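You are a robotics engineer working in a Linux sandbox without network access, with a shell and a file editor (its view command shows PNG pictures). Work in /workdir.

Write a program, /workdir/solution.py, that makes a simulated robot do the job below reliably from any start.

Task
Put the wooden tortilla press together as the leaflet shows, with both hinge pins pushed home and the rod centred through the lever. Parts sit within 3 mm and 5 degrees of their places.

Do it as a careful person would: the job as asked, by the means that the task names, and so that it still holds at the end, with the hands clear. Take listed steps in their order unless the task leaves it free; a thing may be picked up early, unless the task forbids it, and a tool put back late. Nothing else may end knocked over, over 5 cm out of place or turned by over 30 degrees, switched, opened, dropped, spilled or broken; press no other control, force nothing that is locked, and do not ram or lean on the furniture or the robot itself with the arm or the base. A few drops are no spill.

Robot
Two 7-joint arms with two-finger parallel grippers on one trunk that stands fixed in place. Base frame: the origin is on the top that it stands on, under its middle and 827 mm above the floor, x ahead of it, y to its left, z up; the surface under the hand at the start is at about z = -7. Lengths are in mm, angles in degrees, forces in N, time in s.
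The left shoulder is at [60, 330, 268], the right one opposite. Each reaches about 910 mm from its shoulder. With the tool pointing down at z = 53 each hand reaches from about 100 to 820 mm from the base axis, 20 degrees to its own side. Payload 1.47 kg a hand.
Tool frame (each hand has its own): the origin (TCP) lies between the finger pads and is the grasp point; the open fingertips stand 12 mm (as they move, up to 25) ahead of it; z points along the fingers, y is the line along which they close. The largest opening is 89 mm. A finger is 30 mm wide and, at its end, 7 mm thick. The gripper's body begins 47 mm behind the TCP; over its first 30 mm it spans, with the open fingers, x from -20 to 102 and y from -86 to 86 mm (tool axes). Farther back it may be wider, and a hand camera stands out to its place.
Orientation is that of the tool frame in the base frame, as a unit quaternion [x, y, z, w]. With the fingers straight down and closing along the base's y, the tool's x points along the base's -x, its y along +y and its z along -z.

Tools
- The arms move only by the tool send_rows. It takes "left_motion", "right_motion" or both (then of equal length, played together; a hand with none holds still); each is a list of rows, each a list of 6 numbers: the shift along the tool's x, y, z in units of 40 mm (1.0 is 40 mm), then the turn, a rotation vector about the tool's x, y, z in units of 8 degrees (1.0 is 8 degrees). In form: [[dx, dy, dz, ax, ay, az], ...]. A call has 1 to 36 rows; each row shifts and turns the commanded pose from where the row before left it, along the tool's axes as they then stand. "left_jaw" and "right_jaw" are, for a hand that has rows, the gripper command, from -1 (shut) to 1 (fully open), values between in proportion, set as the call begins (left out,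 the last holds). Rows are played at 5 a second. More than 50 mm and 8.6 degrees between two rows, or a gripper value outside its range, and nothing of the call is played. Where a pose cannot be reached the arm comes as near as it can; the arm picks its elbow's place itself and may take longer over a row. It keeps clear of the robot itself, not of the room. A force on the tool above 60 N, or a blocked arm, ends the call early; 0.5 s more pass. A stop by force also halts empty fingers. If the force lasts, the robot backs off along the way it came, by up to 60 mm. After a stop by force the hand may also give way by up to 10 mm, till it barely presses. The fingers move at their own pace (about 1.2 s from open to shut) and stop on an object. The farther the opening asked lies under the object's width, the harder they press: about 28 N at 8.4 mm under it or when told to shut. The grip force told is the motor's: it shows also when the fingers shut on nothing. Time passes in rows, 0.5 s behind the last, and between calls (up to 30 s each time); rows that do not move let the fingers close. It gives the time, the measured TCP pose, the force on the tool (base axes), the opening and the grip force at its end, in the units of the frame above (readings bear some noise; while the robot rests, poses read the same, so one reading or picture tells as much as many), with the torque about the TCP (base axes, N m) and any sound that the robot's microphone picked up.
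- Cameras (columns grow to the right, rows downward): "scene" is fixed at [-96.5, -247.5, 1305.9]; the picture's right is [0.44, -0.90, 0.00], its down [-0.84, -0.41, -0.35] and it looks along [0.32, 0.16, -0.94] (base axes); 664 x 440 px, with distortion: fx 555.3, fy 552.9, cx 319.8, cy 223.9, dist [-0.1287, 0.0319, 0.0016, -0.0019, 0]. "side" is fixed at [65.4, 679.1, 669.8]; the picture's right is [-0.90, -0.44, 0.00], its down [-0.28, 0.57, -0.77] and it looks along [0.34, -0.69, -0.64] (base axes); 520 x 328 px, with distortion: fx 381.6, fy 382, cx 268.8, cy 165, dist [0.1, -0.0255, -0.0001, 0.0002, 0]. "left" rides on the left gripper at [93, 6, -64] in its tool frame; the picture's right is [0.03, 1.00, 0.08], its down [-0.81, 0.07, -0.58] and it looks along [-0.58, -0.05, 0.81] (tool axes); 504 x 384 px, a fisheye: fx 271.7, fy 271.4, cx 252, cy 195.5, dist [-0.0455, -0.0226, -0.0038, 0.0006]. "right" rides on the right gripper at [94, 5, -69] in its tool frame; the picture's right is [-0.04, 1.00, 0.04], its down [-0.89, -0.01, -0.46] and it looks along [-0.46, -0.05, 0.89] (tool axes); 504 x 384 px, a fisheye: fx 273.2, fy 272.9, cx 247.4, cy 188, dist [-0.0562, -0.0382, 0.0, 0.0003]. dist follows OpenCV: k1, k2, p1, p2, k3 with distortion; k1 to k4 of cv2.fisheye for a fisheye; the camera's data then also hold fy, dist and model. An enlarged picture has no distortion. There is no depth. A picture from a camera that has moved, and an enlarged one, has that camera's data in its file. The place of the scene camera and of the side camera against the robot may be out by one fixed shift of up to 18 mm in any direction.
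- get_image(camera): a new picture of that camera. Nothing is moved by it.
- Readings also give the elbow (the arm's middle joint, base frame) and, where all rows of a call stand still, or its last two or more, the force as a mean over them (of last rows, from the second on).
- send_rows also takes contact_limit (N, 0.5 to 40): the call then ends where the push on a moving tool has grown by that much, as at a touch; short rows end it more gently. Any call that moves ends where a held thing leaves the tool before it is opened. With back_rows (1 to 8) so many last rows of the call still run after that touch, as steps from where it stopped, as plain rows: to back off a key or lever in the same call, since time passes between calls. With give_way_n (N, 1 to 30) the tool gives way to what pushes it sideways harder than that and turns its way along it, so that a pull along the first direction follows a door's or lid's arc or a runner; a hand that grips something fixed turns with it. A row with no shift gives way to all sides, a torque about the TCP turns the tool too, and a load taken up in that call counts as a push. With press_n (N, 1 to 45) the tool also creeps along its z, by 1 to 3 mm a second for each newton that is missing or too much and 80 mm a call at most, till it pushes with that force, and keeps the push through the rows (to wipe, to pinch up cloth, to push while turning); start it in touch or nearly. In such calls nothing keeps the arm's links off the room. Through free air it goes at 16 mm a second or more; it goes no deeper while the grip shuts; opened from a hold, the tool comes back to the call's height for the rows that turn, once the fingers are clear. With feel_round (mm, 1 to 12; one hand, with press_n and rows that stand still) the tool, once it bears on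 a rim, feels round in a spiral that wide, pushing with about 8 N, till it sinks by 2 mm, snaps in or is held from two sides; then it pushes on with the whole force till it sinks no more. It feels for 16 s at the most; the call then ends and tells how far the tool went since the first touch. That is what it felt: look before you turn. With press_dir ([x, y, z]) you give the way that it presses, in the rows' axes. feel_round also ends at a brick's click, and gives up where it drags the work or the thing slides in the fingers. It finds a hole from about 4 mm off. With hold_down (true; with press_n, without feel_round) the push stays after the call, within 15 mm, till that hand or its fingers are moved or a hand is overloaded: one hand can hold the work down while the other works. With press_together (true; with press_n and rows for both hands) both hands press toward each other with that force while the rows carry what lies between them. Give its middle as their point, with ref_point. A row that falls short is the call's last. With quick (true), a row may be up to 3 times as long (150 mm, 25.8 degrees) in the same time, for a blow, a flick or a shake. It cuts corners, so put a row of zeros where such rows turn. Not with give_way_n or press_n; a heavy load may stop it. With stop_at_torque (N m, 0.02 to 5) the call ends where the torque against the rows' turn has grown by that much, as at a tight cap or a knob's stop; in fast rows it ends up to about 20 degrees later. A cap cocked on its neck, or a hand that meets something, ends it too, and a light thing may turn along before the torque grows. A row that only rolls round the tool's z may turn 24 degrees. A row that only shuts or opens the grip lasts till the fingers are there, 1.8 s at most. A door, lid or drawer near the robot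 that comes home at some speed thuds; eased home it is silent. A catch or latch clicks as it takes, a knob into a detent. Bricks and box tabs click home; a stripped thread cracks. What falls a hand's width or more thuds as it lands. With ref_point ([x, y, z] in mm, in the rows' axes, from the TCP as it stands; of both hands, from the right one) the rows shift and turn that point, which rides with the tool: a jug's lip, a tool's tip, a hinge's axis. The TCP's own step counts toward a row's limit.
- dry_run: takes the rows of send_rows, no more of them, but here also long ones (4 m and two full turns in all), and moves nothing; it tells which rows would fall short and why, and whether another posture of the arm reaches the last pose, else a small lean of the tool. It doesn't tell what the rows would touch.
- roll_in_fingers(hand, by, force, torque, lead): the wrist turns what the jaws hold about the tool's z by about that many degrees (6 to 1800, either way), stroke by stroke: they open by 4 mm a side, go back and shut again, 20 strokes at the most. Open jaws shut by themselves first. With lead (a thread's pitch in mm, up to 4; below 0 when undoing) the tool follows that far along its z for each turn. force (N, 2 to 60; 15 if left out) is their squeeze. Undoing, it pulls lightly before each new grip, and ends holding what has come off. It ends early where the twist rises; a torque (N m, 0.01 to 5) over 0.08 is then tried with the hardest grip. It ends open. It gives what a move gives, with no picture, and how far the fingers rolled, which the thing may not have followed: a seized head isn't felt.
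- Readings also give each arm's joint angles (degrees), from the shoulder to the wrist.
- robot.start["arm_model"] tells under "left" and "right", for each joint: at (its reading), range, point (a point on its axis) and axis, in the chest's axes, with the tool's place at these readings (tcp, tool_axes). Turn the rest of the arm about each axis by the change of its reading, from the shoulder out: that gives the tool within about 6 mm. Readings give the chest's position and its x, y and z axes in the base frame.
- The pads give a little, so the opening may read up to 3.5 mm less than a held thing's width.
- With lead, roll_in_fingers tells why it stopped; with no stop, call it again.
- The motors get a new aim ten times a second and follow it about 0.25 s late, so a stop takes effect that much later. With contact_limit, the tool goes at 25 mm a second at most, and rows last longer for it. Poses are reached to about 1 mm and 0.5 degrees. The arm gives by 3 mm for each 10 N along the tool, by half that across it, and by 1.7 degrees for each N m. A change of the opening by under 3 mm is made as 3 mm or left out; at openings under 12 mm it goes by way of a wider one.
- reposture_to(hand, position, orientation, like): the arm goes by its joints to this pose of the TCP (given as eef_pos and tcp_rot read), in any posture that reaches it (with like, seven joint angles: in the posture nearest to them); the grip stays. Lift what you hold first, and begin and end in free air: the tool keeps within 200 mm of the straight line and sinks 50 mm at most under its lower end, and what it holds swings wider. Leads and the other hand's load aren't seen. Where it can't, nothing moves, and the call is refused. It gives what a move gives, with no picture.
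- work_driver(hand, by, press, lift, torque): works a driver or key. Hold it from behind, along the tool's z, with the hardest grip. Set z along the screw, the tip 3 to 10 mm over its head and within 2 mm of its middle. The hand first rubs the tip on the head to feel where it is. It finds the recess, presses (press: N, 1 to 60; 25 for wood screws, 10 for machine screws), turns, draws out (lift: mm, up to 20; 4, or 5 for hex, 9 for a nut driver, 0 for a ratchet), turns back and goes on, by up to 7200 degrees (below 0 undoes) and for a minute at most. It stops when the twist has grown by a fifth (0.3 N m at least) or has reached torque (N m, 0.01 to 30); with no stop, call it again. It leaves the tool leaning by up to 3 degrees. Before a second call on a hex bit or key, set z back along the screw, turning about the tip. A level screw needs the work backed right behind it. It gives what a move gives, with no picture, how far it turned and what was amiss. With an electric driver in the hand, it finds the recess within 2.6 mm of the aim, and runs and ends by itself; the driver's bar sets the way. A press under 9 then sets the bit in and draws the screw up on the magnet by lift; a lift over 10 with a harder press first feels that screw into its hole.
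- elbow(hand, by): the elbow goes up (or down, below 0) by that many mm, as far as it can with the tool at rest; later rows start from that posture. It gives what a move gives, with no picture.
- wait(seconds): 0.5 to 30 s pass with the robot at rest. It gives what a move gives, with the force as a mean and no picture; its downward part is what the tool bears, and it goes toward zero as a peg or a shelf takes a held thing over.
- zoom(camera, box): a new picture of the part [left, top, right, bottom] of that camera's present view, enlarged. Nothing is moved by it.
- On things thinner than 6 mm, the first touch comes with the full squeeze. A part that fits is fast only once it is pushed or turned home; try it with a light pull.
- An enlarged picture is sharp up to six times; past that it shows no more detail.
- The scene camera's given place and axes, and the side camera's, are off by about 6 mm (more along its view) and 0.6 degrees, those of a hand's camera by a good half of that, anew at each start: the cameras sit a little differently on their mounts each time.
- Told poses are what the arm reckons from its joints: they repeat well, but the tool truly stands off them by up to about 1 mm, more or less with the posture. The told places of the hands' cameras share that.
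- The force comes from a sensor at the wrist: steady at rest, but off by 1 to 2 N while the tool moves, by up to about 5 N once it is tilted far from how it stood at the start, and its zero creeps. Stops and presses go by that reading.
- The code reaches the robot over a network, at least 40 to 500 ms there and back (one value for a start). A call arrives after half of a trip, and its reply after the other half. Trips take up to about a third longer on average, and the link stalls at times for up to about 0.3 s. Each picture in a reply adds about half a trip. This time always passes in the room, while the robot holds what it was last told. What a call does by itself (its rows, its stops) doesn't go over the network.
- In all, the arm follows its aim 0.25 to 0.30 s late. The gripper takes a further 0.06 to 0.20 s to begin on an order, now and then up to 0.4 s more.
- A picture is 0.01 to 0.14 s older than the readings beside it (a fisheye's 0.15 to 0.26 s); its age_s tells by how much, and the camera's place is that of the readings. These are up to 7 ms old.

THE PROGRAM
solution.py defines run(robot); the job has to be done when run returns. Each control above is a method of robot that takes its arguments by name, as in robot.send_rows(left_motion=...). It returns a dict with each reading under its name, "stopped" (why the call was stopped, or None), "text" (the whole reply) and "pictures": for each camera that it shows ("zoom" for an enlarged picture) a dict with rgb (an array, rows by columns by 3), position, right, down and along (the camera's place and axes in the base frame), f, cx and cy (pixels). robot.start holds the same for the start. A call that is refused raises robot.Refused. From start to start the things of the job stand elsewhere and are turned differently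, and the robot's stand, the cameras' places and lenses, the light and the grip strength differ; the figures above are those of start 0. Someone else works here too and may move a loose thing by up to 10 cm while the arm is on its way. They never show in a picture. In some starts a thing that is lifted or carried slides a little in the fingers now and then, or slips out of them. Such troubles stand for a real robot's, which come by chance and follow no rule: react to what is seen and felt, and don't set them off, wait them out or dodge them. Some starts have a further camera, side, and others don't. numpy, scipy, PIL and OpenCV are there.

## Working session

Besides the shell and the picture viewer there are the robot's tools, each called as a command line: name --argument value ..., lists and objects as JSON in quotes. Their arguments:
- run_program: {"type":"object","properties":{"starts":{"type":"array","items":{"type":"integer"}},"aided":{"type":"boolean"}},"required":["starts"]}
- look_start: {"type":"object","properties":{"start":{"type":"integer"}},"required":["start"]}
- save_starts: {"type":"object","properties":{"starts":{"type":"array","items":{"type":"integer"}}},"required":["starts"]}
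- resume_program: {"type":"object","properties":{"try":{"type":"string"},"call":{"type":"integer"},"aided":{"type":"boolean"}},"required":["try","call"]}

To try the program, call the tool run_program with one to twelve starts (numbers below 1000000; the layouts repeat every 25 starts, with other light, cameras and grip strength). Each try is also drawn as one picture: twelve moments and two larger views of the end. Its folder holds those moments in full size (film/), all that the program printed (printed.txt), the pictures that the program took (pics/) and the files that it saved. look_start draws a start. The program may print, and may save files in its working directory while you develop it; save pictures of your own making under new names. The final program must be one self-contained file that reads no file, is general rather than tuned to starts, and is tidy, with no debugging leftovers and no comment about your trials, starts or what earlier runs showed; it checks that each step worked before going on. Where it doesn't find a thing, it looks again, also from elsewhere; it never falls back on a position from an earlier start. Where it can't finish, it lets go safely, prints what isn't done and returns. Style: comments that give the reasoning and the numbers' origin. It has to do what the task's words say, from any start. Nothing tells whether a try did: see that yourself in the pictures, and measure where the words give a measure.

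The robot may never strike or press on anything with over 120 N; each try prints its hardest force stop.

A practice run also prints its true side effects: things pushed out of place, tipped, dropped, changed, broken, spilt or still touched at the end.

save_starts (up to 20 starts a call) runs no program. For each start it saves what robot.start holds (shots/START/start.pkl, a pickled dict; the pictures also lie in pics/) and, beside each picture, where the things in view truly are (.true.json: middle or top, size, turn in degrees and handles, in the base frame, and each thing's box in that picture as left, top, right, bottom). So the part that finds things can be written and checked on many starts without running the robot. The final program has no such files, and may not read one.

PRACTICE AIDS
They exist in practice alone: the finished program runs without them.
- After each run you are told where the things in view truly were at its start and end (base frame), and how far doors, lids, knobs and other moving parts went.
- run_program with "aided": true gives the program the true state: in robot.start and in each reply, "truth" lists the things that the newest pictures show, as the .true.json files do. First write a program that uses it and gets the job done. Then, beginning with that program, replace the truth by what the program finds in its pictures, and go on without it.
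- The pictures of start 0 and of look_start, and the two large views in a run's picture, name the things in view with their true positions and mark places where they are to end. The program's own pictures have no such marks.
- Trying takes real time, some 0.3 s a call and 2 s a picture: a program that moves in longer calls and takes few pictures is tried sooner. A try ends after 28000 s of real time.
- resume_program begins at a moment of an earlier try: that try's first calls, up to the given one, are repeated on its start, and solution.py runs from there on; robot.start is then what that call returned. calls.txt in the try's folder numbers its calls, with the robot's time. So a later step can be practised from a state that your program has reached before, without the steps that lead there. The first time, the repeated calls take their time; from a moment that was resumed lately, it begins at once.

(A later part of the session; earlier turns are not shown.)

```bash
cd /workdir && cat src/g_plan.py
```

```text
# ---------------------------------------------------------------------------
# Where parts belong, and how to hold them
# ---------------------------------------------------------------------------

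class Seat:
    """A part's place in the base's frame; it goes in along its own axis `way`, by `depth` mm."""

    def __init__(self, kind, T, way, depth):
        self.kind, self.T, self.way, self.depth = kind, T, way, depth


Grasp = namedtuple("Grasp", "T width cost")  # the tool in the part's frame; width 0 is a push
Goal = namedtuple("Goal", "T run seat")  # where a part is left, and its last stretch in its own frame
Move = namedtuple("Move", "cost hand part grasp opening goal")

STEEPEST = 62  # picking with more of a lean, the cable box would touch the table
HEADROOM = 135  # the finished press stands 114 mm above the table


def leaflet_steps(s):
    """The leaflet's steps 2 to 7 (step 1 is the base, which lies ready)."""
    def pair(kind, x, y, z, way, depth):
        return [Seat(kind, shift(side * x * s, y * s, z * s) @ turn(Z, 90 + 90 * side), way, depth * s)
                for side in (-1, 1)]

    def single(kind, y, z, way, depth):
        return pair(kind, 0, y, z, way, depth)[:1]

    return {"short posts in the wide-set mortises": pair("short post", 68, 110.5, 21, -Z, 18),
            "plate between the short posts": single("plate", 20.1, 38, -Z, 30),
            "hinge pins pushed home": pair("pin", 64.5, 110.5, 28.3, X, 48),
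            "tall posts in the close-set mortises": pair("tall post", 22.75, -112, 43, -Z, 18),
            "lever between the tall posts": single("lever", -1.8, 72, -Z, 28),
            "rod centred through the lever": single("rod", -112, 72.2, X, 79.8)}


def symmetries(kind):
    """Turns of a part that leave it looking the same."""
    flips = (0,) if kind in ("base", "plate", "lever", "pin") else (0, 180)
    rolls = range(-60, 61, 15) if kind in ROUND else (0,)
    return [turn(Z, flip) @ turn(X, roll) for flip in flips for roll in rolls]


def nearest_form(kind, wanted, T):
    """Of the poses that look the same as `wanted`, the one nearest to T."""
    best = max((wanted @ S for S in symmetries(kind)), key=lambda P: np.trace(P[:3, :3].T @ T[:3, :3]))
    return best @ turn(X, offset(best, T)[3]) if kind in ROUND else best


def droop(kind, out):
    """By how many degrees a part hangs down in its bore when it is so far out of its seat. The rod
    tips once its middle is outside the post, which begins at 33 mm, as far as its play allows."""
    return np.clip((abs(out) - 34) / 4, 0, 4) * np.sign(out) * (kind == "rod")


def reach(shape, way):
    """How far a shape reaches from its origin along one of its own directions."""
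    return extent(placed(pose(), shape.boxes), way)[1]


def corners(shape, margin):
    """The corners of a box round a shape."""
    return np.array(list(itertools.product(*zip(shape.boxes.min((0, 1)) - margin, shape.boxes.max((0, 1)) + margin))))


def nearest_rest(part):
    """The resting pose with the same side up as a part has."""
    return max(resting_poses(part.kind, part.shape, every=True), key=lambda T: T[2, :3] @ part.T[2, :3])


def holds(part):
    """Where a part can be pinched: the box between the pads, the spot aimed at, a cost, and
    planes (normal, least distance) that the fingertips must not cross."""
    boxes, up = part.shape.boxes, part.T[2, :3]
    face = boxes[2 * (part.kind == "plate")]
    floor = -reach(part.shape, -up)

    def line(cylinder):
        """A cylinder touches the pads along a line, which has to lie 2.5 mm inside them."""
        return box((cylinder[0, 0] + 3, cylinder[1, 0]), cylinder[1, 1], 2.5)

    if part.kind == "pin":
        # Best with the pads short of the head's inner face: then it goes home in one push.
        neck, (rest,) = face[1, 0], resting_poses("pin", part.shape)
        ground = rest[2, :3], 1.5 - rest[2, 3]
        return [(line(face), (neck - 12, 0, 3.5), 0, [ground, (-X, 1.5 - neck)]),
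                (line(face), (neck - 2, 0, 6), 0.5, [ground]),
                *[(line(boxes[1]), (neck + x, 0, 6), 1, [ground, (X, neck + 3)]) for x in (12, 28)]]
    if part.kind == "rod":
        # Off the middle, so that more of it goes in, yet between its cradles; else it lies flat.
        return [(line(face), (side * x, 0, 4), cost, [(up, floor + lowest)]) for side in (-1, 1)
                for x, cost, lowest in ((4, 0, -6), (7, 0, -6), (5, 2, 1), (22, 7, 1))]
    limits = [(up, floor + 2.5), (Z, face[0, 2] + 3)]
    if part.kind == "plate":
        return [(face, face.mean(0), 0, limits)]
    if part.kind == "lever":
        return [(face, (0, y, 0), abs(y) / 25, limits) for y in range(-76, 77, 19)]
    if up[2] < -0.7:  # a post on its head is laid on one of its sides next
        return [(face, (0, 0, 6), 0, [limits[0]] + [(side, 1 - reach(part.shape, side)) for side in (X, -X, Y, -Y)])]
    top = face[1, 2] - 12
    return [(face, (0, 0, z), (top - z) / 100, limits) for z in np.arange(top, face[0, 2] + 15, -22)]


def grasps(part, step):
    """Ways to pinch a part as it lies, with the tool leaning by multiples of `step` degrees."""
    yaws = (0, 90, 180, 270) if "post" in part.kind else (90, 270) if part.kind == "lever" else (0, 180)
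    pin = part.kind == "pin"  # its push takes nearly all the friction that the pads have
    rolls = [turn(X, by) for by in np.arange(-30, 31, 7.5 if pin else step) if part.kind in ROUND or not by]
    rolls += [turn(Y, 90)] * (part.kind == "lever")
    for (face, spot, cost, limits), yaw, roll, pitch in itertools.product(holds(part), yaws, rolls,
                                                                          np.arange(-180, 180, step)):
        G = roll @ turn(Z, yaw) @ DOWN @ turn(Y, pitch)
        if lean(part.T @ G) > STEEPEST:
            continue
        across = np.abs(G[:3, 1]).argmax()
        width = face[1, across] - face[0, across]
        x, y, z = G[:3, :3].T
        tip = spot + 11 * z - ((spot - face.mean(0)) @ y) * y
        for normal, least in 3 * limits:
            short = least - (tip @ normal - 15.3 * abs(x @ normal) - (width / 2 + 12) * abs(y @ normal))
            way = unit(normal - (normal @ y) * y)
            tip = tip + way * max(short, 0) / max(way @ normal, 0.1)
        G[:3, 3] = tip - fingertip(width) * z
        touching = np.stack(np.meshgrid(*(face[:, i].mean() if i == across else np.linspace(*face[:, i], 40)
                                          for i in range(3))), -1)
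        on_pad = (np.abs((touching - tip) @ x) < 15) & (np.abs((touching - tip) @ z + 19.5) < 19.5)
        share = on_pad.mean() * np.diff(face, axis=0).prod() / width / (70 if part.kind in ROUND else 600)  # mm²
        if share > 0.3:
            # A pin that slides back under its push should slide into the pads, not out at their tips.
            yield Grasp(G, width, cost + (2 + 5 * pin) * max(0, 1 - share) + 4 * pin * max(0, -z[0]))


def pushes(part, way):
    """Ways to set the side of the shut fingers, 7 mm above their tips, behind a round part."""
    for yaw, roll, pitch in itertools.product((0, 180), range(-30, 31, 15), range(-30, 31, 15)):
        G = turn(X, roll) @ turn(Z, yaw) @ DOWN @ turn(Y, pitch)
        G[:3, 3] = -way * (reach(part.shape, -way) + 14.8 / np.cos(np.radians(pitch))) - (fingertip(0) - 7) * G[:3, 2]
        yield Grasp(G, 0, (pitch / 25) ** 2)


def tips_on(T):
    """The tool pose, turned as T is, at which the shut fingertips rest on T's origin from above."""
    lowest = np.clip(-20 * T[2, :2], -1, 1) * (13, 7)  # the corner that touches
    return T @ shift(*-lowest, -fingertip(0))


def way_in(goal):
    """A part's poses from the start of its run to where it is left."""
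    return [goal.T @ pose(at=-share * goal.run) for share in (1, 0.5, 0)]


# ---------------------------------------------------------------------------
# Free space: postures, routes and viewpoints
# ---------------------------------------------------------------------------

def between_arms(first, second):
    """What is left between two arms' bulks beyond the robot's own margin of about 20 mm, up to 15 mm."""
    (balls, solids), (other_balls, other_solids) = first, second
    return min((cdist(balls[:, :3], other_balls[:, :3]) - balls[:, 3:] - other_balls[:, 3]).min(),
               from_balls(solids, other_balls) - 4, from_balls(other_solids, balls) - 4,
               clearance(solids, other_solids, 35) - 20)


class Bench:
    """What is known of the table and the things on it, and the room that they leave."""

    def __init__(self, hands):
        self.hands = hands
        self.table, self.scale, self.shapes = -7.0, 1.0, make_shapes(1.0)
        self.fixed, self.press, self.loose = [], [], []  # press: the base, then what is mounted
        self.at_first = [], []  # the views of the first survey, and the things that they showed
        self.doubted = []  # parts that a close look did not find, or that lay where no hand gets
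        # The robot's own mast, and the round columns of its arms on their mounting plates.
        self.trunk = placed(pose(), np.array([box(32, 32, (0, 900)), box(62, 62, (0, 40))] + [
            box(x, y, (-30, top)) + (*hand.shoulder[:2], 0) for hand in hands
            for x, y, top in ((72, 42, 330), (42, 72, 330), (81, 66, 1))]))
        self.parked = {self.other(hand): hand.bulk(hand.parked) for hand in hands}

    @property
    def base(self):
        return self.press[0]

    def other(self, hand):
        return self.hands[hand is self.hands[0]]

    def things(self, without=()):
        return [t for t in self.fixed + self.press + self.loose if t not in without]

    def solids(self, without=()):
        table = placed(shift(z=self.table), np.array([box((-100, 1100), 500, (-40, 0))]))
        return np.concatenate([table, self.trunk] + [t.solids() for t in self.things(without)])

    def put_press(self, T):
        change = T @ inv(self.base.T)
        for thing in self.press:
            thing.T = change @ thing.T

    def seats(self):
        return [seat for seats in leaflet_steps(self.scale).values() for seat in seats]

    def from_seat(self, part, seat):
        return offset(nearest_form(part.kind, self.base.T @ seat.T, part.T), part.T)

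    def misfit(self, part, seat):
        """How far a part is from a seat: sideways, in height, and in degrees."""
        step = self.from_seat(part, seat)
        return np.array([np.linalg.norm(step[:2]), abs(step[2]), np.linalg.norm(step[3:])])

    def engaged(self, part, seat):
        """Whether a part is somewhere on its way into a seat."""
        if part.kind != seat.kind:
            return False
        step = self.from_seat(part, seat)
        # A pin that sticks far out tilts its post and hangs down, so it is judged near its tip.
        ahead, aside, tilt = (20, 7, 25) if part.kind == "pin" else (0, 9, 15)
        return abs(step[:3] @ seat.way) < seat.depth - 2 and np.linalg.norm(step[3:]) < tilt \
            and np.linalg.norm(np.cross(carry(nudge(step), ahead * seat.way), seat.way)) < aside

    def seat_of(self, part):
        return next((seat for seat in self.seats() if self.engaged(part, seat)), None)

    def locked(self, part):
        """Whether lifting a part would take others along, as it is in a bore or has something in its own."""
        return any(t.kind in ROUND and self.seat_of(t) and clearance(t.solids(), part.solids()) < -2
                   for t in self.things())

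    def lodged(self, kind, T, seat):
        """The pose in which a part that is at about T would rest in a seat; a round one may stick out."""
        home = nearest_form(kind, self.base.T @ seat.T, upright(kind, T))
        out = offset(home, T)[0] * (kind in ROUND)
        mouth = np.sign(out) * 33 * self.scale
        return home @ shift(mouth) @ turn(Y, droop(kind, out / self.scale)) @ shift(out - mouth)

    def ground(self, points, without):
        """The height of the level top under each of some points: the table, the board, the base or the plate."""
        heights = np.full(len(points), self.table)
        for thing in self.things(without):
            if thing.kind in ("board", "base", "plate"):
                top = thing.shape.boxes[0, 1, 2]
                feet = carry(inv(thing.T), points) * (1, 1, 0) + (0, 0, top - 1)
                over = box_distance(feet, thing.shape.boxes) <= 0
                heights[over] = np.maximum(heights[over], thing.T[2, 3] + top)
        return heights

    def laid_flat(self, part, T):
        """The pose in which a part that is at about T would lie on level ground; T itself where there is none."""
        rest = nearest_rest(part.at(T))
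        spin = T @ inv(rest)
        flat = shift(*T[:2, 3]) @ turn(Z, np.degrees(np.arctan2(spin[1, 0] - spin[0, 1], spin[0, 0] + spin[1, 1]))) @ rest
        heights = self.ground(carry(flat, corners(part.shape, -3)), [part])
        room = clearance(part.at(raised(flat, heights[0] + 2)).solids(), self.solids([part]))
        return raised(flat, heights[0]) if np.ptp(heights) < 1 and room > -1.5 else T

    def aloft(self, hand, T, load=None):
        """The pose straight above T at which the hand and its load pass over everything."""
        return raised(T, self.table + HEADROOM - extent(hand.solids(T, 30, load))[0])

    def inward(self, point):
        """The shortest way from a point to over the board's middle part. The table ends with the board."""
        board, = [t for t in self.fixed if t.kind == "board"]
        along = carry(inv(board.T), point)[0]
        return (np.clip(along, -270, 270) - along) * board.T[:3, 0]

    def postures(self, hand, path, obstacles):
        """The series of postures for a path of tool poses that leave the arm room, each with its cost."""
        if any(max(gap(path[0], T)) < 5 for T in hand.refused):
            return
        for postures, cost in hand.arm.solve(path, hand.q):
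            if min(clearance(hand.forearm(q), obstacles) for q in postures) > 3:
                room = between_arms(hand.bulk(postures), self.parked[hand])
                if room > -10:  # the robot mostly allows that much less than is reckoned here
                    yield postures, cost + (max(0, 4 - room) / 5) ** 2

    def posture(self, hand, path, obstacles):
        return next(self.postures(hand, path, obstacles), (None, np.inf))

    def viewpoints(self, hand, points, radius, liked, eyes, others):
        """Postures, with the tool near the `liked` pose, from which the camera sees most of the points,
        and sees them from another side than the earlier `eyes` did; the best first."""
        target, _ = ball(points)
        heading = np.degrees(np.arctan2(-liked[0, 1], liked[1, 1]))
        stances = [liked] + [turn(Z, heading + yaw) @ DOWN @ tilt for yaw in (0, -45, 45, -90, 90, 180)
                             for tilt in (pose(), turn(Y, 20), turn(X, 20), turn(X, -20))]
        options = [self.aloft(hand, liked)]
        for stance, u, v in itertools.product(stances, (-0.35, 0, 0.35), (-0.45, -0.15, 0.15)):
< truncated lines 288-385 >
...ay[k] for k in kept[1:]]


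# ---------------------------------------------------------------------------
# Choosing the next move
# ---------------------------------------------------------------------------

def crowds(thing, points):
    """Whether a thing could be in the way of a hand that works at one of some points."""
    return any(box_distance(carry(inv(thing.T), point), thing.shape.boxes) < 110 for point in points)


class Planner:
    """Finds the next move toward some empty seats, for the bench as it now is. Costs add up
    from a weak hold, a leaning tool, little room and strained joints; a plain move costs about 1.
    `whim` scatters them, so that a move that failed is not just repeated."""

    def __init__(self, bench, seats, whim=0.0):
        self.bench, self.seats, self.whim = bench, seats, whim
        self.random = np.random.default_rng(round(100 * whim))
        self.visits, self.braces = {}, {}
        self.step, self.dearest = 15, 14  # degrees between the leans tried, and the highest cost accepted

    def room(self, hand, path, width, obstacles):
        """The cost of the squeeze along a path near things, and how wide the fingers may open."""
        best = np.inf, None
        for spare, cost in ((16, 0), (8, 0.5)) if width else ((0, 0),):
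            solids = np.concatenate([hand.solids(T, w) for T in path for w in (width, width + spare)])
            solids[:, 0, 2] += 2  # heights are known no better, and a grasp keeps off its part's floor anyway
            if cost < best[0] and clearance(solids, obstacles, 1) > 0.3:
                solids[:, 0, 2] += 5  # so that the top below the fingertips does not count
                beside = clearance(solids, obstacles, 8)
                if beside > 1.2:
                    best = min(best, (cost + (8 - beside) ** 2 / 40, width + spare))
        return best

    def visit(self, hand, part, grasp, goal, without):
        """The cost of picking a part up (without a goal) or leaving it at a goal, and the opening to use."""
        bench = self.bench
        path = [T @ grasp.T for T in (way_in(goal) if goal else [part.T])]
        key = hand, round(grasp.width), *without, (np.round(path, 2) + 0.0).tobytes()
        if key not in self.visits:
            obstacles = bench.solids(without)
            cost, opening = self.room(hand, path, grasp.width, obstacles)
            if opening is not None:
                postures, strain = bench.posture(hand, [bench.aloft(hand, path[0], part.at(inv(grasp.T)))] + path, obstacles)
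                cost += strain
                if postures is not None and goal and goal.seat and part.kind == "pin":
                    cost += next(self.brace(hand, goal, postures), [np.inf])[0] / 2
            self.visits[key] = cost, opening
        return self.visits[key]

    def stances(self, hand, side):
        """How a hand's shut fingers can press the work down while a pin is pushed toward the
        base's `side`: on the post of that side, which leaves the plate free to line up."""
        bench = self.bench
        leans = [pose()] + [turn(Z, bearing) @ turn(Y, side * by) @ turn(Z, -bearing)
                            for by in (20, 35) for bearing in (0, -50, 50, -100, 100)]
        obstacles, found = bench.solids(), []
        post_top = bench.base.T @ pose(at=np.array([68 * side, 110.5, 45]) * bench.scale)
        for tilt, yaw in itertools.product(leans, range(0, 360, 90)):
            T = tips_on(post_top @ tilt @ turn(Z, yaw) @ DOWN)
            if clearance(hand.solids(raised(T, 9), 0), obstacles, 7) > 6:
                for postures, cost in itertools.islice(bench.postures(hand, [bench.aloft(hand, T), T], obstacles), 0, 5, 2):
                    found.append((cost + (lean(T) / 25) ** 2, postures[0], T, hand.bulk(postures)))
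        return sorted(found, key=lambda stance: stance[0])

    def brace(self, hand, goal, postures):
        """The other hand's stances (cost, posture above, tool pose) that are clear of a pushing hand."""
        side = np.sign(self.bench.base.T[:3, 0] @ goal.T[:3, :3] @ goal.run)
        if (hand, side) not in self.braces:
            self.braces[hand, side] = self.stances(self.bench.other(hand), side)
        pusher = hand.bulk(postures[[0, 1, -1]])
        for cost, q, T, bulk in self.braces[hand, side]:
            if between_arms(bulk, pusher) > 3:
                yield cost, q, T

    def seat_options(self, part, grasp):
        """The ways (grasp, goal) in which a part can go into one of the seats."""
        for seat, S in itertools.product(self.seats, symmetries(part.kind)):
            way = -seat.way if part.kind == "rod" and carry(grasp.T, (0, 0, 15))[0] > 0 else seat.way
            # Pads that would meet the post, which ends 17 mm above the bore, leave the rest of
            # the way to a push from behind.
            tip = fingertip(grasp.width)
            pads = extent(placed(grasp.T, np.array([box(15.3, 1, (tip - 25, tip))])), way)[1]
            short = max(0, pads + 1.2 + seat.depth - reach(part.shape, way)) if part.kind in ROUND else 0
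            short += (1 if part.kind == "rod" else 2) * (short > 0)
            if not short or seat.depth - short > 20:
                yield (grasp._replace(cost=grasp.cost + (short > 0) + droop(part.kind, short / self.bench.scale) / 2),
                       Goal(self.bench.base.T @ seat.T @ S @ pose(at=-short * way), (seat.depth + 8 - short) * way, seat))

    def cheapest(self, part, options, without, bound, holder=None):
        """The cheapest of some (grasp, goal) pairs as a move, or None. `holder` has the part already."""
        bench, best = self.bench, None
        around = [bench.trunk] + [t.solids() for t in bench.things(bench.press + without)
                                  if t.kind != "board" and not bench.seat_of(t)]
        options = [(grasp.cost + (lean(part.T @ grasp.T) / 40) ** 2 * (not holder) + (lean(goal.T @ grasp.T) / 40) ** 2
                    + self.whim * self.random.random(), grasp, goal)
                   for grasp, goal in options if lean(goal.T @ grasp.T) < 92]
        for (cost, grasp, goal), hand in itertools.product(sorted(options, key=lambda o: o[0]),
                                                           [holder] if holder else bench.hands):
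            if cost > bound - 0.7:  # hardly any pair of visits costs less
                break
            opening = 0
            if grasp.width and not holder:
                picking, opening = self.visit(hand, part, grasp, None, without)
                cost += picking
                if cost > bound or clearance(hand.solids(part.T @ grasp.T, grasp.width + 8), part.solids(), 1) < 0.3:
                    continue
            cost += self.visit(hand, part, grasp, goal, without)[0]
            passed = way_in(goal)[not grasp.width:]  # what is not picked up is at the start already
            if cost < bound and all(clearance(part.at(T).solids(), np.concatenate(around), 2) > 1 for T in passed):
                best, bound = Move(cost, hand, part, grasp, opening, goal), cost
        return best

    def direct(self, part, without, bound):
        """A part straight into a seat; one that is stuck in it already is pushed the rest of the way."""
        for seat in self.seats:
            if part.kind in ROUND and self.bench.engaged(part, seat):
                T = nearest_form(part.kind, self.bench.base.T @ seat.T, part.T)
                way = X if part.kind == "pin" or offset(T, part.T)[0] < 0 else -X
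                tail = -reach(part.shape, -way) * way
                goal = Goal(T, tail - carry(inv(T) @ part.T, tail) + 7 * way, seat)
                return self.cheapest(part, [(grasp, goal) for grasp in pushes(part, way)], without, bound)
        return self.cheapest(part, [o for grasp in grasps(part, self.step) for o in self.seat_options(part, grasp)], without, bound)

    def spots(self, part, supports, avoid=(), tipped=pose()):
        """Poses in which a part can be set down as it lay before, or `tipped` from that: at a few free
        places, from where both hands reach best outward, and away from the points to `avoid`."""
        bench, places, found = self.bench, [], []
        rest = nearest_rest(part.at(part.T @ tipped))
        grid = sorted(itertools.product(range(220, 521, 20), range(-380, 381, 20)),
                      key=lambda p: np.hypot(p[0] - 400, p[1]))
        obstacles = bench.solids([part])
        outline = corners(part.shape, 8)
        turns = [turn(Z, yaw) @ rest for yaw in range(0, 360, 45)]
        for place, support in itertools.product(np.array(grid), [t for t in bench.fixed + bench.press if t.kind in supports]):
            if len(places) > 5 or any(np.linalg.norm(place - p[:2]) < 90 for p in [*places, *avoid]):
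                continue
            top, here = support.shape.boxes[0, 1, 2], []
            for T in shift(*place, support.T[2, 3] + top) @ np.array(turns):
                feet = carry(inv(support.T) @ T, outline) * (1, 1, 0) + (0, 0, top - 1)
                if box_distance(feet, support.shape.boxes).max() <= 0 and not crowds(part.at(T), avoid) \
                        and clearance(part.at(raised(T, 9)).solids(), obstacles, 8) > 7:
                    here.append(T)
            if len(here) > 3:
                places.append(place)
                found += here
        return found

    def set_down(self, part, T, without, bound):
        goal = Goal(T, -10 * T[2, :3], None)
        return self.cheapest(part, [(grasp, goal) for grasp in grasps(part, self.step)], without, bound)

    def stages(self, part):
        """Poses at which a part may be left between two moves."""
        supports, up = ("board", "base", "plate"), part.T[2, :3]
        if part.kind == "lever" and abs(up[2]) < 0.7:
            # Only across an end of the plate's batten is there room for a finger under it, to right it.
            plate, = [t for t in self.bench.press if t.kind == "plate"]
            poses = [plate.T @ pose(at=np.array([x, -20.5, 34]) * self.bench.scale) @ turn(Z, yaw) @ turn(Y, roll)
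                     for x, yaw, roll in itertools.product((-51, 51), range(0, 360, 30), (0, 180))]
            return [T for T in poses if clearance(part.at(raised(T, 4)).solids(), self.bench.solids([part]), 3) > 2]
        if "post" in part.kind and up[2] < -0.7:  # on its head: each move gives it a quarter turn
            return [T for axis in (X, -X, Y, -Y) for T in self.spots(part, supports, tipped=turn(axis, 90))]
        return self.spots(part, supports)

    def staged(self, part, without, bound):
        """The first of two moves: to a spot where the part lies better for the second."""
        best, lifting = None, min([grasp.cost + self.visit(hand, part, grasp, None, without)[0]
                                   for grasp in grasps(part, self.step) for hand in self.bench.hands], default=np.inf)
        for tried, T in enumerate(self.stages(part) if lifting < bound - 4 else []):
            second = self.direct(part.at(T), without, bound - 2 - lifting)
            first = second and self.set_down(part, T, without, bound - 2 - second.cost)
            if first:
                best = first._replace(cost=first.cost + second.cost + 2)
                bound = best.cost - 0.5
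            if best and best.cost - lifting < 5 + tried / 4:  # the longer the search, the less choosy
                break
        return best

    def best(self, parts, without=()):
        best = None
        for way, part in itertools.product((self.direct, self.staged), parts):
            if way == self.direct or (not best or best.cost > 6) and not self.bench.locked(part):
                best = way(part, [part, *without], best.cost if best else self.dearest) or best
        return best

    def aside(self, part, avoid):
        spots = [] if self.bench.locked(part) else self.spots(part, ("board",), avoid)
        moves = (self.set_down(part, T, [part], self.dearest) for T in spots)
        return min(itertools.islice(filter(None, moves), 8), key=lambda move: move.cost, default=None)

    def drag(self, part):
        """With the shut fingertips on its top, draw a part out from what leaves a finger no room beside it."""
        bench, solids = self.bench, part.solids()
        obstacles = bench.solids([part])
        walls = obstacles[obstacles[:, 0, 2] + np.abs(obstacles[:, 1:, 2]).sum(1) > extent(solids)[0] + 4]

        def room(run):
            return [clearance(part.at(pose(at=share * run) @ part.T).solids(), walls) for share in (0, 0.3, 1)]

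        runs = sorted((carry(turn(Z, bearing), 35 * X) for bearing in range(0, 360, 20)),
                      key=lambda run: np.linalg.norm(bench.inward(part.T[:3, 3] + run)) / 2 - sum(room(run)))
        goals = [Goal(pose(at=run) @ part.T, run @ part.T[:3, :3], None) for run in runs[:3]
                 if (np.diff(room(run)) > (-1, 3)).all()]
        top = shift(*solids[0, 0, :2], extent(solids[:1])[1])
        tools = [tips_on(top @ tilt @ turn(Z, yaw) @ DOWN) for yaw in range(0, 360, 45)
                 for tilt in (pose(), *(turn(axis, 20) for axis in (X, -X, Y, -Y)))]
        return self.cheapest(part, [(Grasp(inv(part.T) @ T, 0, 0), goal) for T in tools for goal in goals], [part], 25)

    def next_move(self):
        bench = self.bench
        parts = [t for t in bench.loose if t.kind == self.seats[0].kind]
        if not parts:
            raise Lost(f"a {self.seats[0].kind} is nowhere to be seen")
        parts = list(filter(bench.seat_of, parts)) or parts
        busy = [t.T[:3, 3] for t in parts] + [carry(bench.base.T @ s.T, -s.depth * s.way) for s in self.seats]
        for self.step, self.dearest in ((15, 14), (7.5, 25)):
            move = self.best(parts)
            # Otherwise some loose thing near the part or its seat has to be put aside first.
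            for thing in bench.loose:
                if not move and crowds(thing, busy) and thing not in parts and self.best(parts, [thing]):
                    move = self.aside(thing, busy)
            if move:
                return move
        for part in parts:  # more may be possible from a free place
            if move := self.aside(part, busy) or not bench.seat_of(part) and self.drag(part):
                return move
        bench.doubted += parts
        raise Lost(f"no hand can bring a {parts[0].kind} to its place")

    def put_back(self, hand, part):
        """Where to leave a part that is still in the fingers after a setback; best where it lay."""
        grasp = Grasp(inv(hand.load.T), hand.width, 0)
        for spots in ([part.T], self.spots(part, ("board",)), self.spots(part, ("base", "plate"))):
            move = self.cheapest(part, [(grasp, Goal(T, -10 * T[2, :3], None)) for T in spots], [part], 25, hand)
            if move:
                return move
        raise Trouble(f"no place to put the {part.kind} down")
```

```bash
cd /workdir && sed -n 285,390p src/g_plan.py
```

```text
                             for tilt in (pose(), turn(Y, 20), turn(X, 20), turn(X, -20))]
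        options = [self.aloft(hand, liked)]
        for stance, u, v in itertools.product(stances, (-0.35, 0, 0.35), (-0.45, -0.15, 0.15)):
            T = self.aloft(hand, stance)
            camera = T @ hand.mount
            ray = camera[:3, :3] @ unit(np.array([u, v, 1]))
            if ray[2] < -0.5:
                distance = max((target[2] - camera[2, 3]) / ray[2], radius / 0.55)
                options.append(pose(at=target - distance * ray - camera[:3, 3]) @ T)

        # A long thing shows its height only to eyes that lie apart across it.
        _, (long, wide, _), (axis, _, _) = np.linalg.svd((points - points.mean(0)) * (1, 1, 0), full_matrices=False)
        across = np.eye(3) - (1 - np.sqrt(wide / long)) * np.outer(axis, axis)

        def merit(T):
            eye = (T @ hand.mount)[:3, 3]
            seen = 1 - hidden(points, eye, [gripper_in_sight(T, Hand.OPEN), *others]).mean()
            seen *= hand.window(T, target, radius)[1]
            apart = min([35] + [angle(across @ (eye - target), across @ (e - target)) for e in eyes]) / 35
            distance, twist = gap(liked, T)
            return seen * (1 + 2 * apart) - (max(0, angle(eye - target, Z) - 30) / 25) ** 2 - distance / 1500 - twist / 250

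        obstacles = self.solids()
        for T in sorted(options, key=merit, reverse=True):
            if clearance(hand.solids(T, Hand.OPEN), obstacles, 16) > 15:
                postures, cost = self.posture(hand, [T], obstacles)
                if cost < 4 and between_arms(hand.bulk(postures, Hand.OPEN), self.parked[hand]) > 5:
                    yield postures[0]


class Route:
    """Finds the postures to pass so that an arm's swing meets nothing."""

    STEPS = np.array([4, 4, 4, 4, 7, 7, 12])  # degrees of each joint that move the hand by about 40 mm
    random = np.random.default_rng(0)

    def __init__(self, bench, hand, end):
        other = bench.other(hand)
        self.bench, self.hand, self.end = bench, hand, end
        self.obstacles, self.other = bench.solids(), other.bulk(other.q, other.width)
        wanted = 15, 12, HEADROOM, -15, 0  # but the way need not be much better than its ends
        self.least = np.min([wanted, self.margins(hand.q), self.margins(end)], 0) - (2, 3, 12, 15, 25)

    def margins(self, q):
        """The room to things and to the other arm, the height, how upright the tool is, and how far in its load."""
        bench, hand, T = self.bench, self.hand, self.hand.arm.tool_at(q)
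        solids = hand.solids(T, hand.width, hand.load)
        return (clearance(np.r_[solids, hand.forearm(q)], self.obstacles, 15),
                between_arms(hand.bulk(q, hand.width), self.other), extent(solids)[0] - bench.table,
                -lean(T), -np.linalg.norm(bench.inward(T[:3, 3])) if hand.load else 0)

    def advance(self, first, last):
        """The posture up to which the way from one to another is free. The robot refuses a
        swing that strays by about 200 mm from the straight line, or sags by 50."""
        path = np.linspace(first, last, int((np.abs(last - first) / self.STEPS).max()) + 2)
        tcp = self.hand.arm.forward(path)[0][:, :3, 3]
        for k in range(1, len(path)):
            strays = np.linalg.norm(tcp[:k + 1] - np.linspace(tcp[0], tcp[k], k + 1), axis=1).max() > 150
            if strays or tcp[:k, 2].min() < tcp[[0, k], 2].min() - 35 or (self.margins(path[k]) < self.least).any():
                return path[k - 1]
        return last

    def somewhere(self, first, last, spread):
        """A free posture at random, about the straight way between two."""
        arm = self.hand.arm
        for _ in range(30):
            q = first + self.random.random() * (last - first) + spread * self.STEPS * self.random.normal(size=7)
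            T = arm.tool_at(q)
            T = max(T, raised(self.bench.aloft(self.hand, T, self.hand.load), 25), key=lambda T: T[2, 3])
            (q,), (reached,) = arm.toward(q[None], T, 8)
            if reached and arm.allows(q) and (self.margins(q) >= self.least).all():
                return q
        return first

    def grown(self):
        """Ways grow from both ends, one toward a random posture near the stretch that is
        blocked and the other after it, till they meet."""
        start, end = self.hand.q, self.end
        blocked = self.advance(start, end), self.advance(end, start)
        onward, backward = trees = [[start]], [[end]]
        for k in range(300):
            aim = self.somewhere(*blocked, min(0.3 + k / 10, 5))
            for tree in trees[::(-1) ** k]:
                way = min(tree, key=lambda way: np.linalg.norm((way[-1] - aim) / self.STEPS))
                aim = self.advance(way[-1], aim)
                tree.append(way + [aim])
            if onward[-1][-1] is backward[-1][-1]:
                if k > 20: note("  route took", k)  # dev
                return onward[-1] + backward[-1][-2::-1]
            blocked = onward[-1][-1], backward[-1][-1]
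        raise NoWay("no free way for the arm")

    def postures(self):
        """The way, with all corners cut that can be."""
        if self.advance(self.hand.q, self.end) is self.end:
            return [self.end]
        way, kept = self.grown(), [0]
        while kept[-1] < len(way) - 1:
            kept.append(next((k for k in range(len(way) - 1, kept[-1] + 1, -1)
                              if self.advance(way[kept[-1]], way[k]) is way[k]), kept[-1] + 1))
        return [way[k] for k in kept[1:]]


# ---------------------------------------------------------------------------
# Choosing the next move
# ---------------------------------------------------------------------------
```

```bash
cd /workdir && sed -n 1,330p src/h_job.py
```

```text
# ---------------------------------------------------------------------------
# The job
# ---------------------------------------------------------------------------

# Limits in mm sideways, mm in height (which is seen less well) and degrees; the task's are 3 mm and 5 degrees.
SEATED = np.array([1.7, 2.5, 3.5])  # for a part that has just been put in
IN_PLACE = np.array([2.4, 3, 4.5])  # later on, when the others have shifted it in its play
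MOST_MOVES, MOST_SETBACKS = 24, 10  # for each step of the leaflet


def landmarks(things, near=None, within=np.inf):
    """Some points on things' edges as seen from above, and the radius of a ball round them."""
    T = things[0].T
    points = carry(T, Group(things).outline(carry(inv(T), T[:3, 3] + 500 * Z))[:, :3])
    if near is not None:
        points = points[np.linalg.norm(points - near, axis=1) < within]
    points = points[::max(1, len(points) // 60)]
    return points, ball(points, 25)[1]


def seat_mouth(goal, part):
    """The point of a part at its goal, in its own frame, where it has to fit closely."""
    boxes = part.shape.boxes
    if part.kind == "plate":
        return boxes[1].mean(0)
    if part.kind == "lever":
        return np.array([0, boxes[0, 0, 1] + 13, 0])
    way = unit(goal.run)
    return way * (reach(part.shape, way) + 8) - goal.run


class Job:
    def __init__(self, robot):
        self.robot = robot
        self.hands = [Hand(robot, name) for name in HANDS]
        self.bench = Bench(self.hands)
        self.hand = self.hands[0]  # the one at work
        self.held = None  # the part in its fingers, with the pose at which it lay
        self.unseen = None  # a part that has been moved and not looked at since
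        self.lost = True  # whether the bench has to be surveyed before the next move
        self.suspect = False  # whether the mounted parts have to be inspected before the next move
        self.moves, self.setbacks = Counter(), Counter()  # by the kind of part that was due
        self.surveyed = None  # where the base lay at the last survey
        self.asides = itertools.cycle((0, 35, -30))  # no survey repeats the places of the one before

    # -- getting about ------------------------------------------------------

    def swing(self, hand, q):
        """Go to a posture; tells whether there was a way."""
        try:
            if np.abs(q - hand.q).max() > 12 or max(gap(hand.T, hand.arm.tool_at(q))) > 2:
                for posture in Route(self.bench, hand, q).postures():
                    hand.swing(posture)
        except NoWay:
            note("  NOWAY", hand.name, hand.q.round(), q.round(), traceback.format_exc()[-40:-1])  # dev
            return False
        return True

    def go_above(self, path, load):
        """Swing to above the first pose of a path, in a posture that suits all of it."""
        bench, hand = self.bench, self.hand
        above = bench.aloft(hand, path[0], load)
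        for postures, _ in itertools.islice(bench.postures(hand, [above] + path, bench.solids()), 4):
            if self.swing(hand, postures[0]) and hand.reaches(path):
                return postures
        hand.refused.append(above)
        raise NoWay("out of reach")

    def rise(self, hand):
        above = self.bench.aloft(hand, hand.aim, hand.load)
        if above[2, 3] > hand.aim[2, 3] + 3:
            hand.glide(above)

    def lift(self):
        """Lift the load. Where there is room it goes aslant: away from the table's edge, lest it
        fall over that, and from the arms' columns, lest it brush them."""
        bench, hand = self.bench, self.hand
        beside = clearance(hand.solids(hand.aim, hand.width, hand.load), bench.trunk, 25)
        away = bench.inward(hand.aim[:3, 3]) + 3 * (25 - beside) * X
        things = np.concatenate([thing.solids() for thing in bench.things()])
        for slant in (away, 0.4 * away) if np.linalg.norm(away) > 20 else ():
            ends = [raised(hand.aim, 8), pose(at=slant) @ bench.aloft(hand, hand.aim, hand.load)]
            swept = np.concatenate([hand.solids(T, hand.width, hand.load) for T in np.linspace(*ends, 16)])
            if clearance(swept, things, 5) > 4 and clearance(swept, bench.trunk, 5) > min(4, beside - 1) \
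                    and hand.reaches(ends):
                note("  slant", hand.load.kind, round(beside, 1), away, slant)  # dev
                hand.glide(ends[0])
                hand.glide(ends[1])
                break
        self.rise(hand)

    def park(self, hand):
        self.rise(hand)
        return self.swing(hand, hand.parked)

    def use(self, hand):
        """Let one hand have the table to itself: the other waits out to its side."""
        other = self.bench.other(hand)
        if not self.park(other) and not (self.park(hand) and self.park(other)):  # it may be hemmed in
            raise NoWay("an arm cannot get out of the way")
        self.hand = hand

    # -- looking ------------------------------------------------------------

    def overview(self, hand, aside):
        """Views of a hand's half of the table from 400 mm, overlapping by two thirds. The far
        row is seen leaning outward and the near row inward, which keeps the arm within its reach."""
        self.use(hand)
        views = []
        for row, (x, tilt) in enumerate(((210, 8), (375, 0), (540, -12))):
            for y in (365, 255, 145, 45)[::(-1) ** row]:
                target = np.array([x + aside, hand.side * (y - aside), 0])
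                T = turn(Y, tilt) @ turn(X, -8 * hand.side) @ turn(Z, 90 * hand.side) @ DOWN
                T[:3, 3] = target - T[:3, :3] @ (400 * turn(Y, -18)[:3, 2] + hand.mount[:3, 3])
                postures, _ = self.bench.posture(hand, [T], self.bench.solids())
                if postures is not None and self.swing(hand, postures[0]):
                    hand.jaws(Hand.OPEN)
                    hand.rest()
                    if not hand.calibrated:
                        hand.calibrate()
                    views += hand.views(target, 225)
        return views

    def survey(self):
        """Find everything on the table anew; what is missing is looked for from other places too."""
        overviews = []
        for _ in range(2):
            aside = next(self.asides)
            overviews += [self.overview(hand, aside) for hand in (self.hand, self.bench.other(self.hand))]
            keep_survey(self, overviews)  # dev
            missing = Stocktaking(self.bench, overviews).run()
            note("SURVEY", len(overviews), "missing", missing)  # dev
            if not missing:
                break
        if set(missing) - set(KIT):
            raise Lost(f"the {missing[0]} is nowhere to be seen")
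        self.lost, self.unseen, self.surveyed = False, None, self.bench.base.T

    def look(self, points, radius, liked, without):
        """Views of some points from two well-spaced places."""
        hand, views = self.hand, []
        for _ in range(2):
            places = self.bench.viewpoints(hand, points, radius, liked, [view.T[:3, 3] for view in views],
                                           self.bench.things(without))
            if not any(self.swing(hand, q) for q in itertools.islice(places, 8)):
                raise Lost("no place to look from")
            hand.jaws(Hand.OPEN)
            hand.rest()
            views += hand.views(ball(points)[0], radius)
        return views

    def refit(self, part, views, doubt=3.0, guesses=(), seat=None):
        """Correct a part's pose from views, trying other `guesses` of it too. Heights are told poorly
        from above, so a part that fits about as well flat on the ground, or level with its `seat`,
        is taken to lie so."""
        others, length = self.bench.things([part]), np.ptp(part.shape.boxes, axis=(0, 1)).max()

        def attempt(T, doubt):
            return fit_firmly(part.shape, T, views,
                              freedom(T, pose(), (doubt, doubt, 0.7), np.array([20, 20, 60 * doubt]) / length),
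                              freedom(T, pose(), doubt, 70 * doubt / length), others)

        found = max((attempt(T, doubt) for T in [part.T, *guesses]),  # a lever's bore, if on top, is plain to see
                    key=lambda f: f.score - 0.04 * abs(f.T[2, 0]) * (part.kind == "lever"))
        flat = found.T if seat else self.bench.laid_flat(part, upright(part.kind, found.T))
        if max(gap(flat, nearest_form(part.kind, found.T, flat))) > 3.5:
            level = fit(part.shape, flat, views, freedom(flat, pose(), (doubt, doubt, 0.7), (0, 0, 2)), others)
            note("  flat", round(level.score, 2), offset(flat, level.T), "free", round(found.score, 2), offset(flat, found.T))  # dev
            found = level if level.score > found.score - 0.1 else found
        if part.kind in ROUND:
            found = crosswise(part.shape, found, views, others)
            slid = attempt(lengthwise(part.shape, found.T, views, others), 1.0 if part.kind == "rod" else 3.0)
            found = slid if part.kind == "rod" or slid.score > found.score else found
        if seat:
            T, play = self.bench.lodged(part.kind, found.T, seat), 0.6 * (part.kind == "rod")
            if part.kind in ROUND:
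                T = self.bench.lodged(part.kind, lengthwise(part.shape, T, views, others), seat)
            level = fit(part.shape, T, views, freedom(T, T, (1.2, 1.2, play), (0, play, 70 / length + play)), others)
            note("  level", round(level.score, 2), offset(T, level.T), "free", round(found.score, 2), offset(T, found.T))  # dev
            found = level if level.score > found.score - 0.1 else found
        note("refit", part.kind, len(views), round(found.score, 2), round(found.paint, 2), offset(part.T, found.T))  # dev
        show("refit", views, [part.at(found.T)], others)  # dev
        if found.score < FOUND or found.paint < PAINTED - 0.6 * (found.score > 0.6):  # glare may wash it out
            self.bench.doubted.append(part.at(part.T))
            raise Lost(f"the {part.kind} is not where it was")
        part.T = end_for_end(part.shape, found.T, views, others) if "post" in part.kind else upright(part.kind, found.T)

    def refit_press(self, views, about, doubt=3.0):
        """Correct the pose of the base, and all that is mounted on it, from views. As the parts
        shift in their play, the base alone has the last word where two views show it."""
        bench = self.bench

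        def attempt(things, doubt):
            T = bench.base.T
            spread = freedom(T, pose(), (doubt, doubt, doubt / 2), (0, 0, doubt / 4))
            options = dict(others=bench.things(things), about=carry(inv(T), about), most=450)
            if len(views) > 1:
                return fit(Group(things), T, views, spread, **options)
            level = freedom(T, pose(), (1.2, 1.2, 0.15), (0, 0, 0.3))  # one view hardly tells the height
            return fit_firmly(Group(things), T, views, level, spread, clearly=0.1, **options)

        found = attempt(bench.press, doubt)
        note("refit press", len(views), round(found.score, 2), offset(pose(bench.base.T[:3, :3], about), found.T @ inv(bench.base.T) @ pose(bench.base.T[:3, :3], about)))  # dev
        show("press", views, [t.at(found.T @ inv(bench.base.T) @ t.T) for t in bench.press], bench.things(bench.press))  # dev
        if found.score < FOUND - 0.1:
            raise Lost("the base is not where it was")
        bench.put_press(found.T)
        found = attempt([bench.base], 1.2)
        if len(views) > 1 and found.score > FOUND:
            note("  base alone", round(found.score, 2), offset(bench.base.T, found.T))  # dev
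            bench.put_press(found.T)
        self.lost |= gap(self.surveyed, bench.base.T)[0] > 5  # the board and all on it may have slid along

    def glance(self, mouth):
        """With a load in hand, refit the press from the part of it that the camera sees nearest to a point."""
        bench, hand = self.bench, self.hand
        eye, T = (hand.T @ hand.mount)[:3, 3], bench.base.T
        points = carry(T, Group(bench.press).outline(carry(inv(T), eye))[::8, :3])
        points = points[~hidden(points, eye, hand.in_sight(hand.T))]
        points = points[[hand.window(hand.T, point, 8)[1] > 0.99 for point in points]]
        distances = np.linalg.norm(points - mouth, axis=1)
        points = points[distances < distances.min(initial=np.inf) + 60]
        note("  glance", len(points))  # dev
        views = hand.views(*ball(points, 15)) if len(points) > 10 else []
        if views:
            self.refit_press(views, mouth, 2.0)

    def refit_load(self):
        """See how the part sits in the fingers, and tell whether that is still about as it was
        taken. The pads let it sag along their plane and swing about their middle."""
        hand, load = self.hand, self.hand.load
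        hand.rest()
        points = carry(hand.T @ load.T, load.shape.outline(carry(inv(load.T), hand.mount[:3, 3]))[:, :3])
        if hidden(points, (hand.T @ hand.mount)[:3, 3], self.bench.loose).mean() > 0.3:
            return True  # a tall post is in the way, so the look from higher up has to do
        views = hand.views(*((carry(hand.T, (45, 0, 25)), 100) if load.kind in FLAT else ball(points, 14)))
        if load.kind in FLAT:
            views += hand.views(carry(hand.T, (-50, 0, 10)), 80)
        for view in views:
            view.T, view.near = hand.mount, [gripper_in_sight(pose(), hand.width + 1)]
        pads, plumb = shift(z=15), turn(Y, np.degrees(np.arctan2(-hand.T[2, 0], -hand.T[2, 2])))
        shape = ByItsEnds(load.shape) if load.kind == "rod" else load.shape
        tight = ((0.7, 0.4, 0.3), (0.2, 0.2, 0.5)) if load.kind in ROUND else ((0.3, 0.2, 0.3), 0.2)

        def attempt(swing, sag):
            # One view tells distance poorly, so the pose from the grasp stands unless the part has slid.
            T = pose(at=sag * plumb[:3, 2]) @ pads @ turn(Y, swing) @ inv(pads) @ load.T
            return fit_firmly(shape, T, views, freedom(T, pose(), *tight, 0.7),
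                              freedom(T, plumb, (0.7, 0.4, 3), (0.5, 0.8 if load.kind in ROUND else 3, 0.7), 0.7),
                              about=carry(inv(T), pads[:3, 3]), tolerance=0.4, most=400,
                              clearly=0.17 if "post" in load.kind else 0.07)  # a mortise passes for a tenon

        found = attempt(0, 0)
        if found.score < FOUND + 0.15:
            found = max([found] + [attempt(swing, sag) for swing in range(-32, 33, 8) for sag in (2, 8)],
                        key=lambda f: f.score - gap(f.T, load.T)[1] / 300)
        note("in hand", load.kind, round(found.score, 2), round(found.size, 3), offset(pads, found.T @ inv(load.T) @ pads))  # dev
        show("hand", views, [load.at(found.T)], [])  # dev
        steady = found.score > FOUND - 0.1 and gap(found.T, load.T)[1] < 10
        if found.score > FOUND - 0.1:
            load.T = found.T
        return steady

    def check(self, part):
        """See where a part has come to lie, and against the base if it was put into a seat."""
        bench, seat = self.bench, self.bench.seat_of(part)
        self.use(self.hand)
        points, radius = landmarks([part])
        views = self.look(points, max(radius, 80), self.hand.aim, [part])
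        guesses = []
        if seat:
            self.refit_press(views, part.T[:3, 3])
            T = bench.lodged(part.kind, part.T, seat)
            guesses = [lengthwise(part.shape, T, views, bench.things([part])) if part.kind in ROUND else T]
        self.refit(part, views, guesses=guesses, seat=seat)
        self.unseen = None
        note("SEEN", part.kind, seat and bench.misfit(part, seat))  # dev

    # -- handling -----------------------------------------------------------

    def confirm(self, move):
        """Views from near by which bear out that a part lies as its move was planned."""
        part, planned = move.part, move.part.T
        views = self.look(*landmarks([part]), part.T @ move.grasp.T, [part])
        twins = [turn(X, 180)] * ("post" in part.kind) + [turn(Y, 90), turn(Y, -90)] * (part.kind == "lever")
        self.refit(part, views, guesses=[part.T @ twin for twin in twins])  # from far off they look alike
        if max(gap(nearest_form(part.kind, planned, part.T), part.T)) > 4:
            raise Trouble(f"the {part.kind} lies otherwise than thought")
        return views

    def take(self, move):
        bench, hand, part, grasp = self.bench, move.hand, move.part, move.grasp
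        views = self.confirm(move)
        pick = part.T @ grasp.T
        hand.jaws(move.opening)
        self.go_above([pick], part.at(inv(grasp.T)))
        above = hand.aim
        over = extent(part.solids())[1] + 12 - extent(placed(pick, finger_boxes(move.opening)))[0]
        hand.lower(backed(pick, over))
        hand.rest()
        last = hand.views(carry(pick, (0, 0, 15)), 55)
        self.refit(part, views + last, 1.0)
        if Evidence(part.shape, part.T, last, 5, bench.things([part])).score(0.9)[0] < FOUND / 2:
            raise Lost(f"the {part.kind} has been moved")
        pick = part.T @ grasp.T
        hand.refused.append(above)  # a grasp that fails from here on is not tried again
        hand.glide(backed(pick, over - 7))
        hand.lower(pick)
        hand.jaws(0)
        if not -4 < hand.width - grasp.width < 2:
            hand.jaws(move.opening)
            raise Lost(f"the fingers missed the {part.kind}")
        hand.refused.pop()
        # The pads centre the part between them; in their plane it stays where it was.
        hand.load = part.at(nudge(offset(hand.T, pick) * [1, 0, 1, 0, 1, 0]) @ inv(grasp.T))
        hand.load_width, self.held = hand.width, part
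        bench.loose.remove(part)

    def let_go(self):
        hand, part = self.hand, self.held
        part.T = upright(part.kind, hand.T @ hand.load.T)
        hand.load, self.unseen = None, part
        self.bench.loose.append(part)
        hand.jaws(hand.width + 10)
        hand.glide(backed(hand.aim, 35))
        self.rise(hand)

    @contextlib.contextmanager
```

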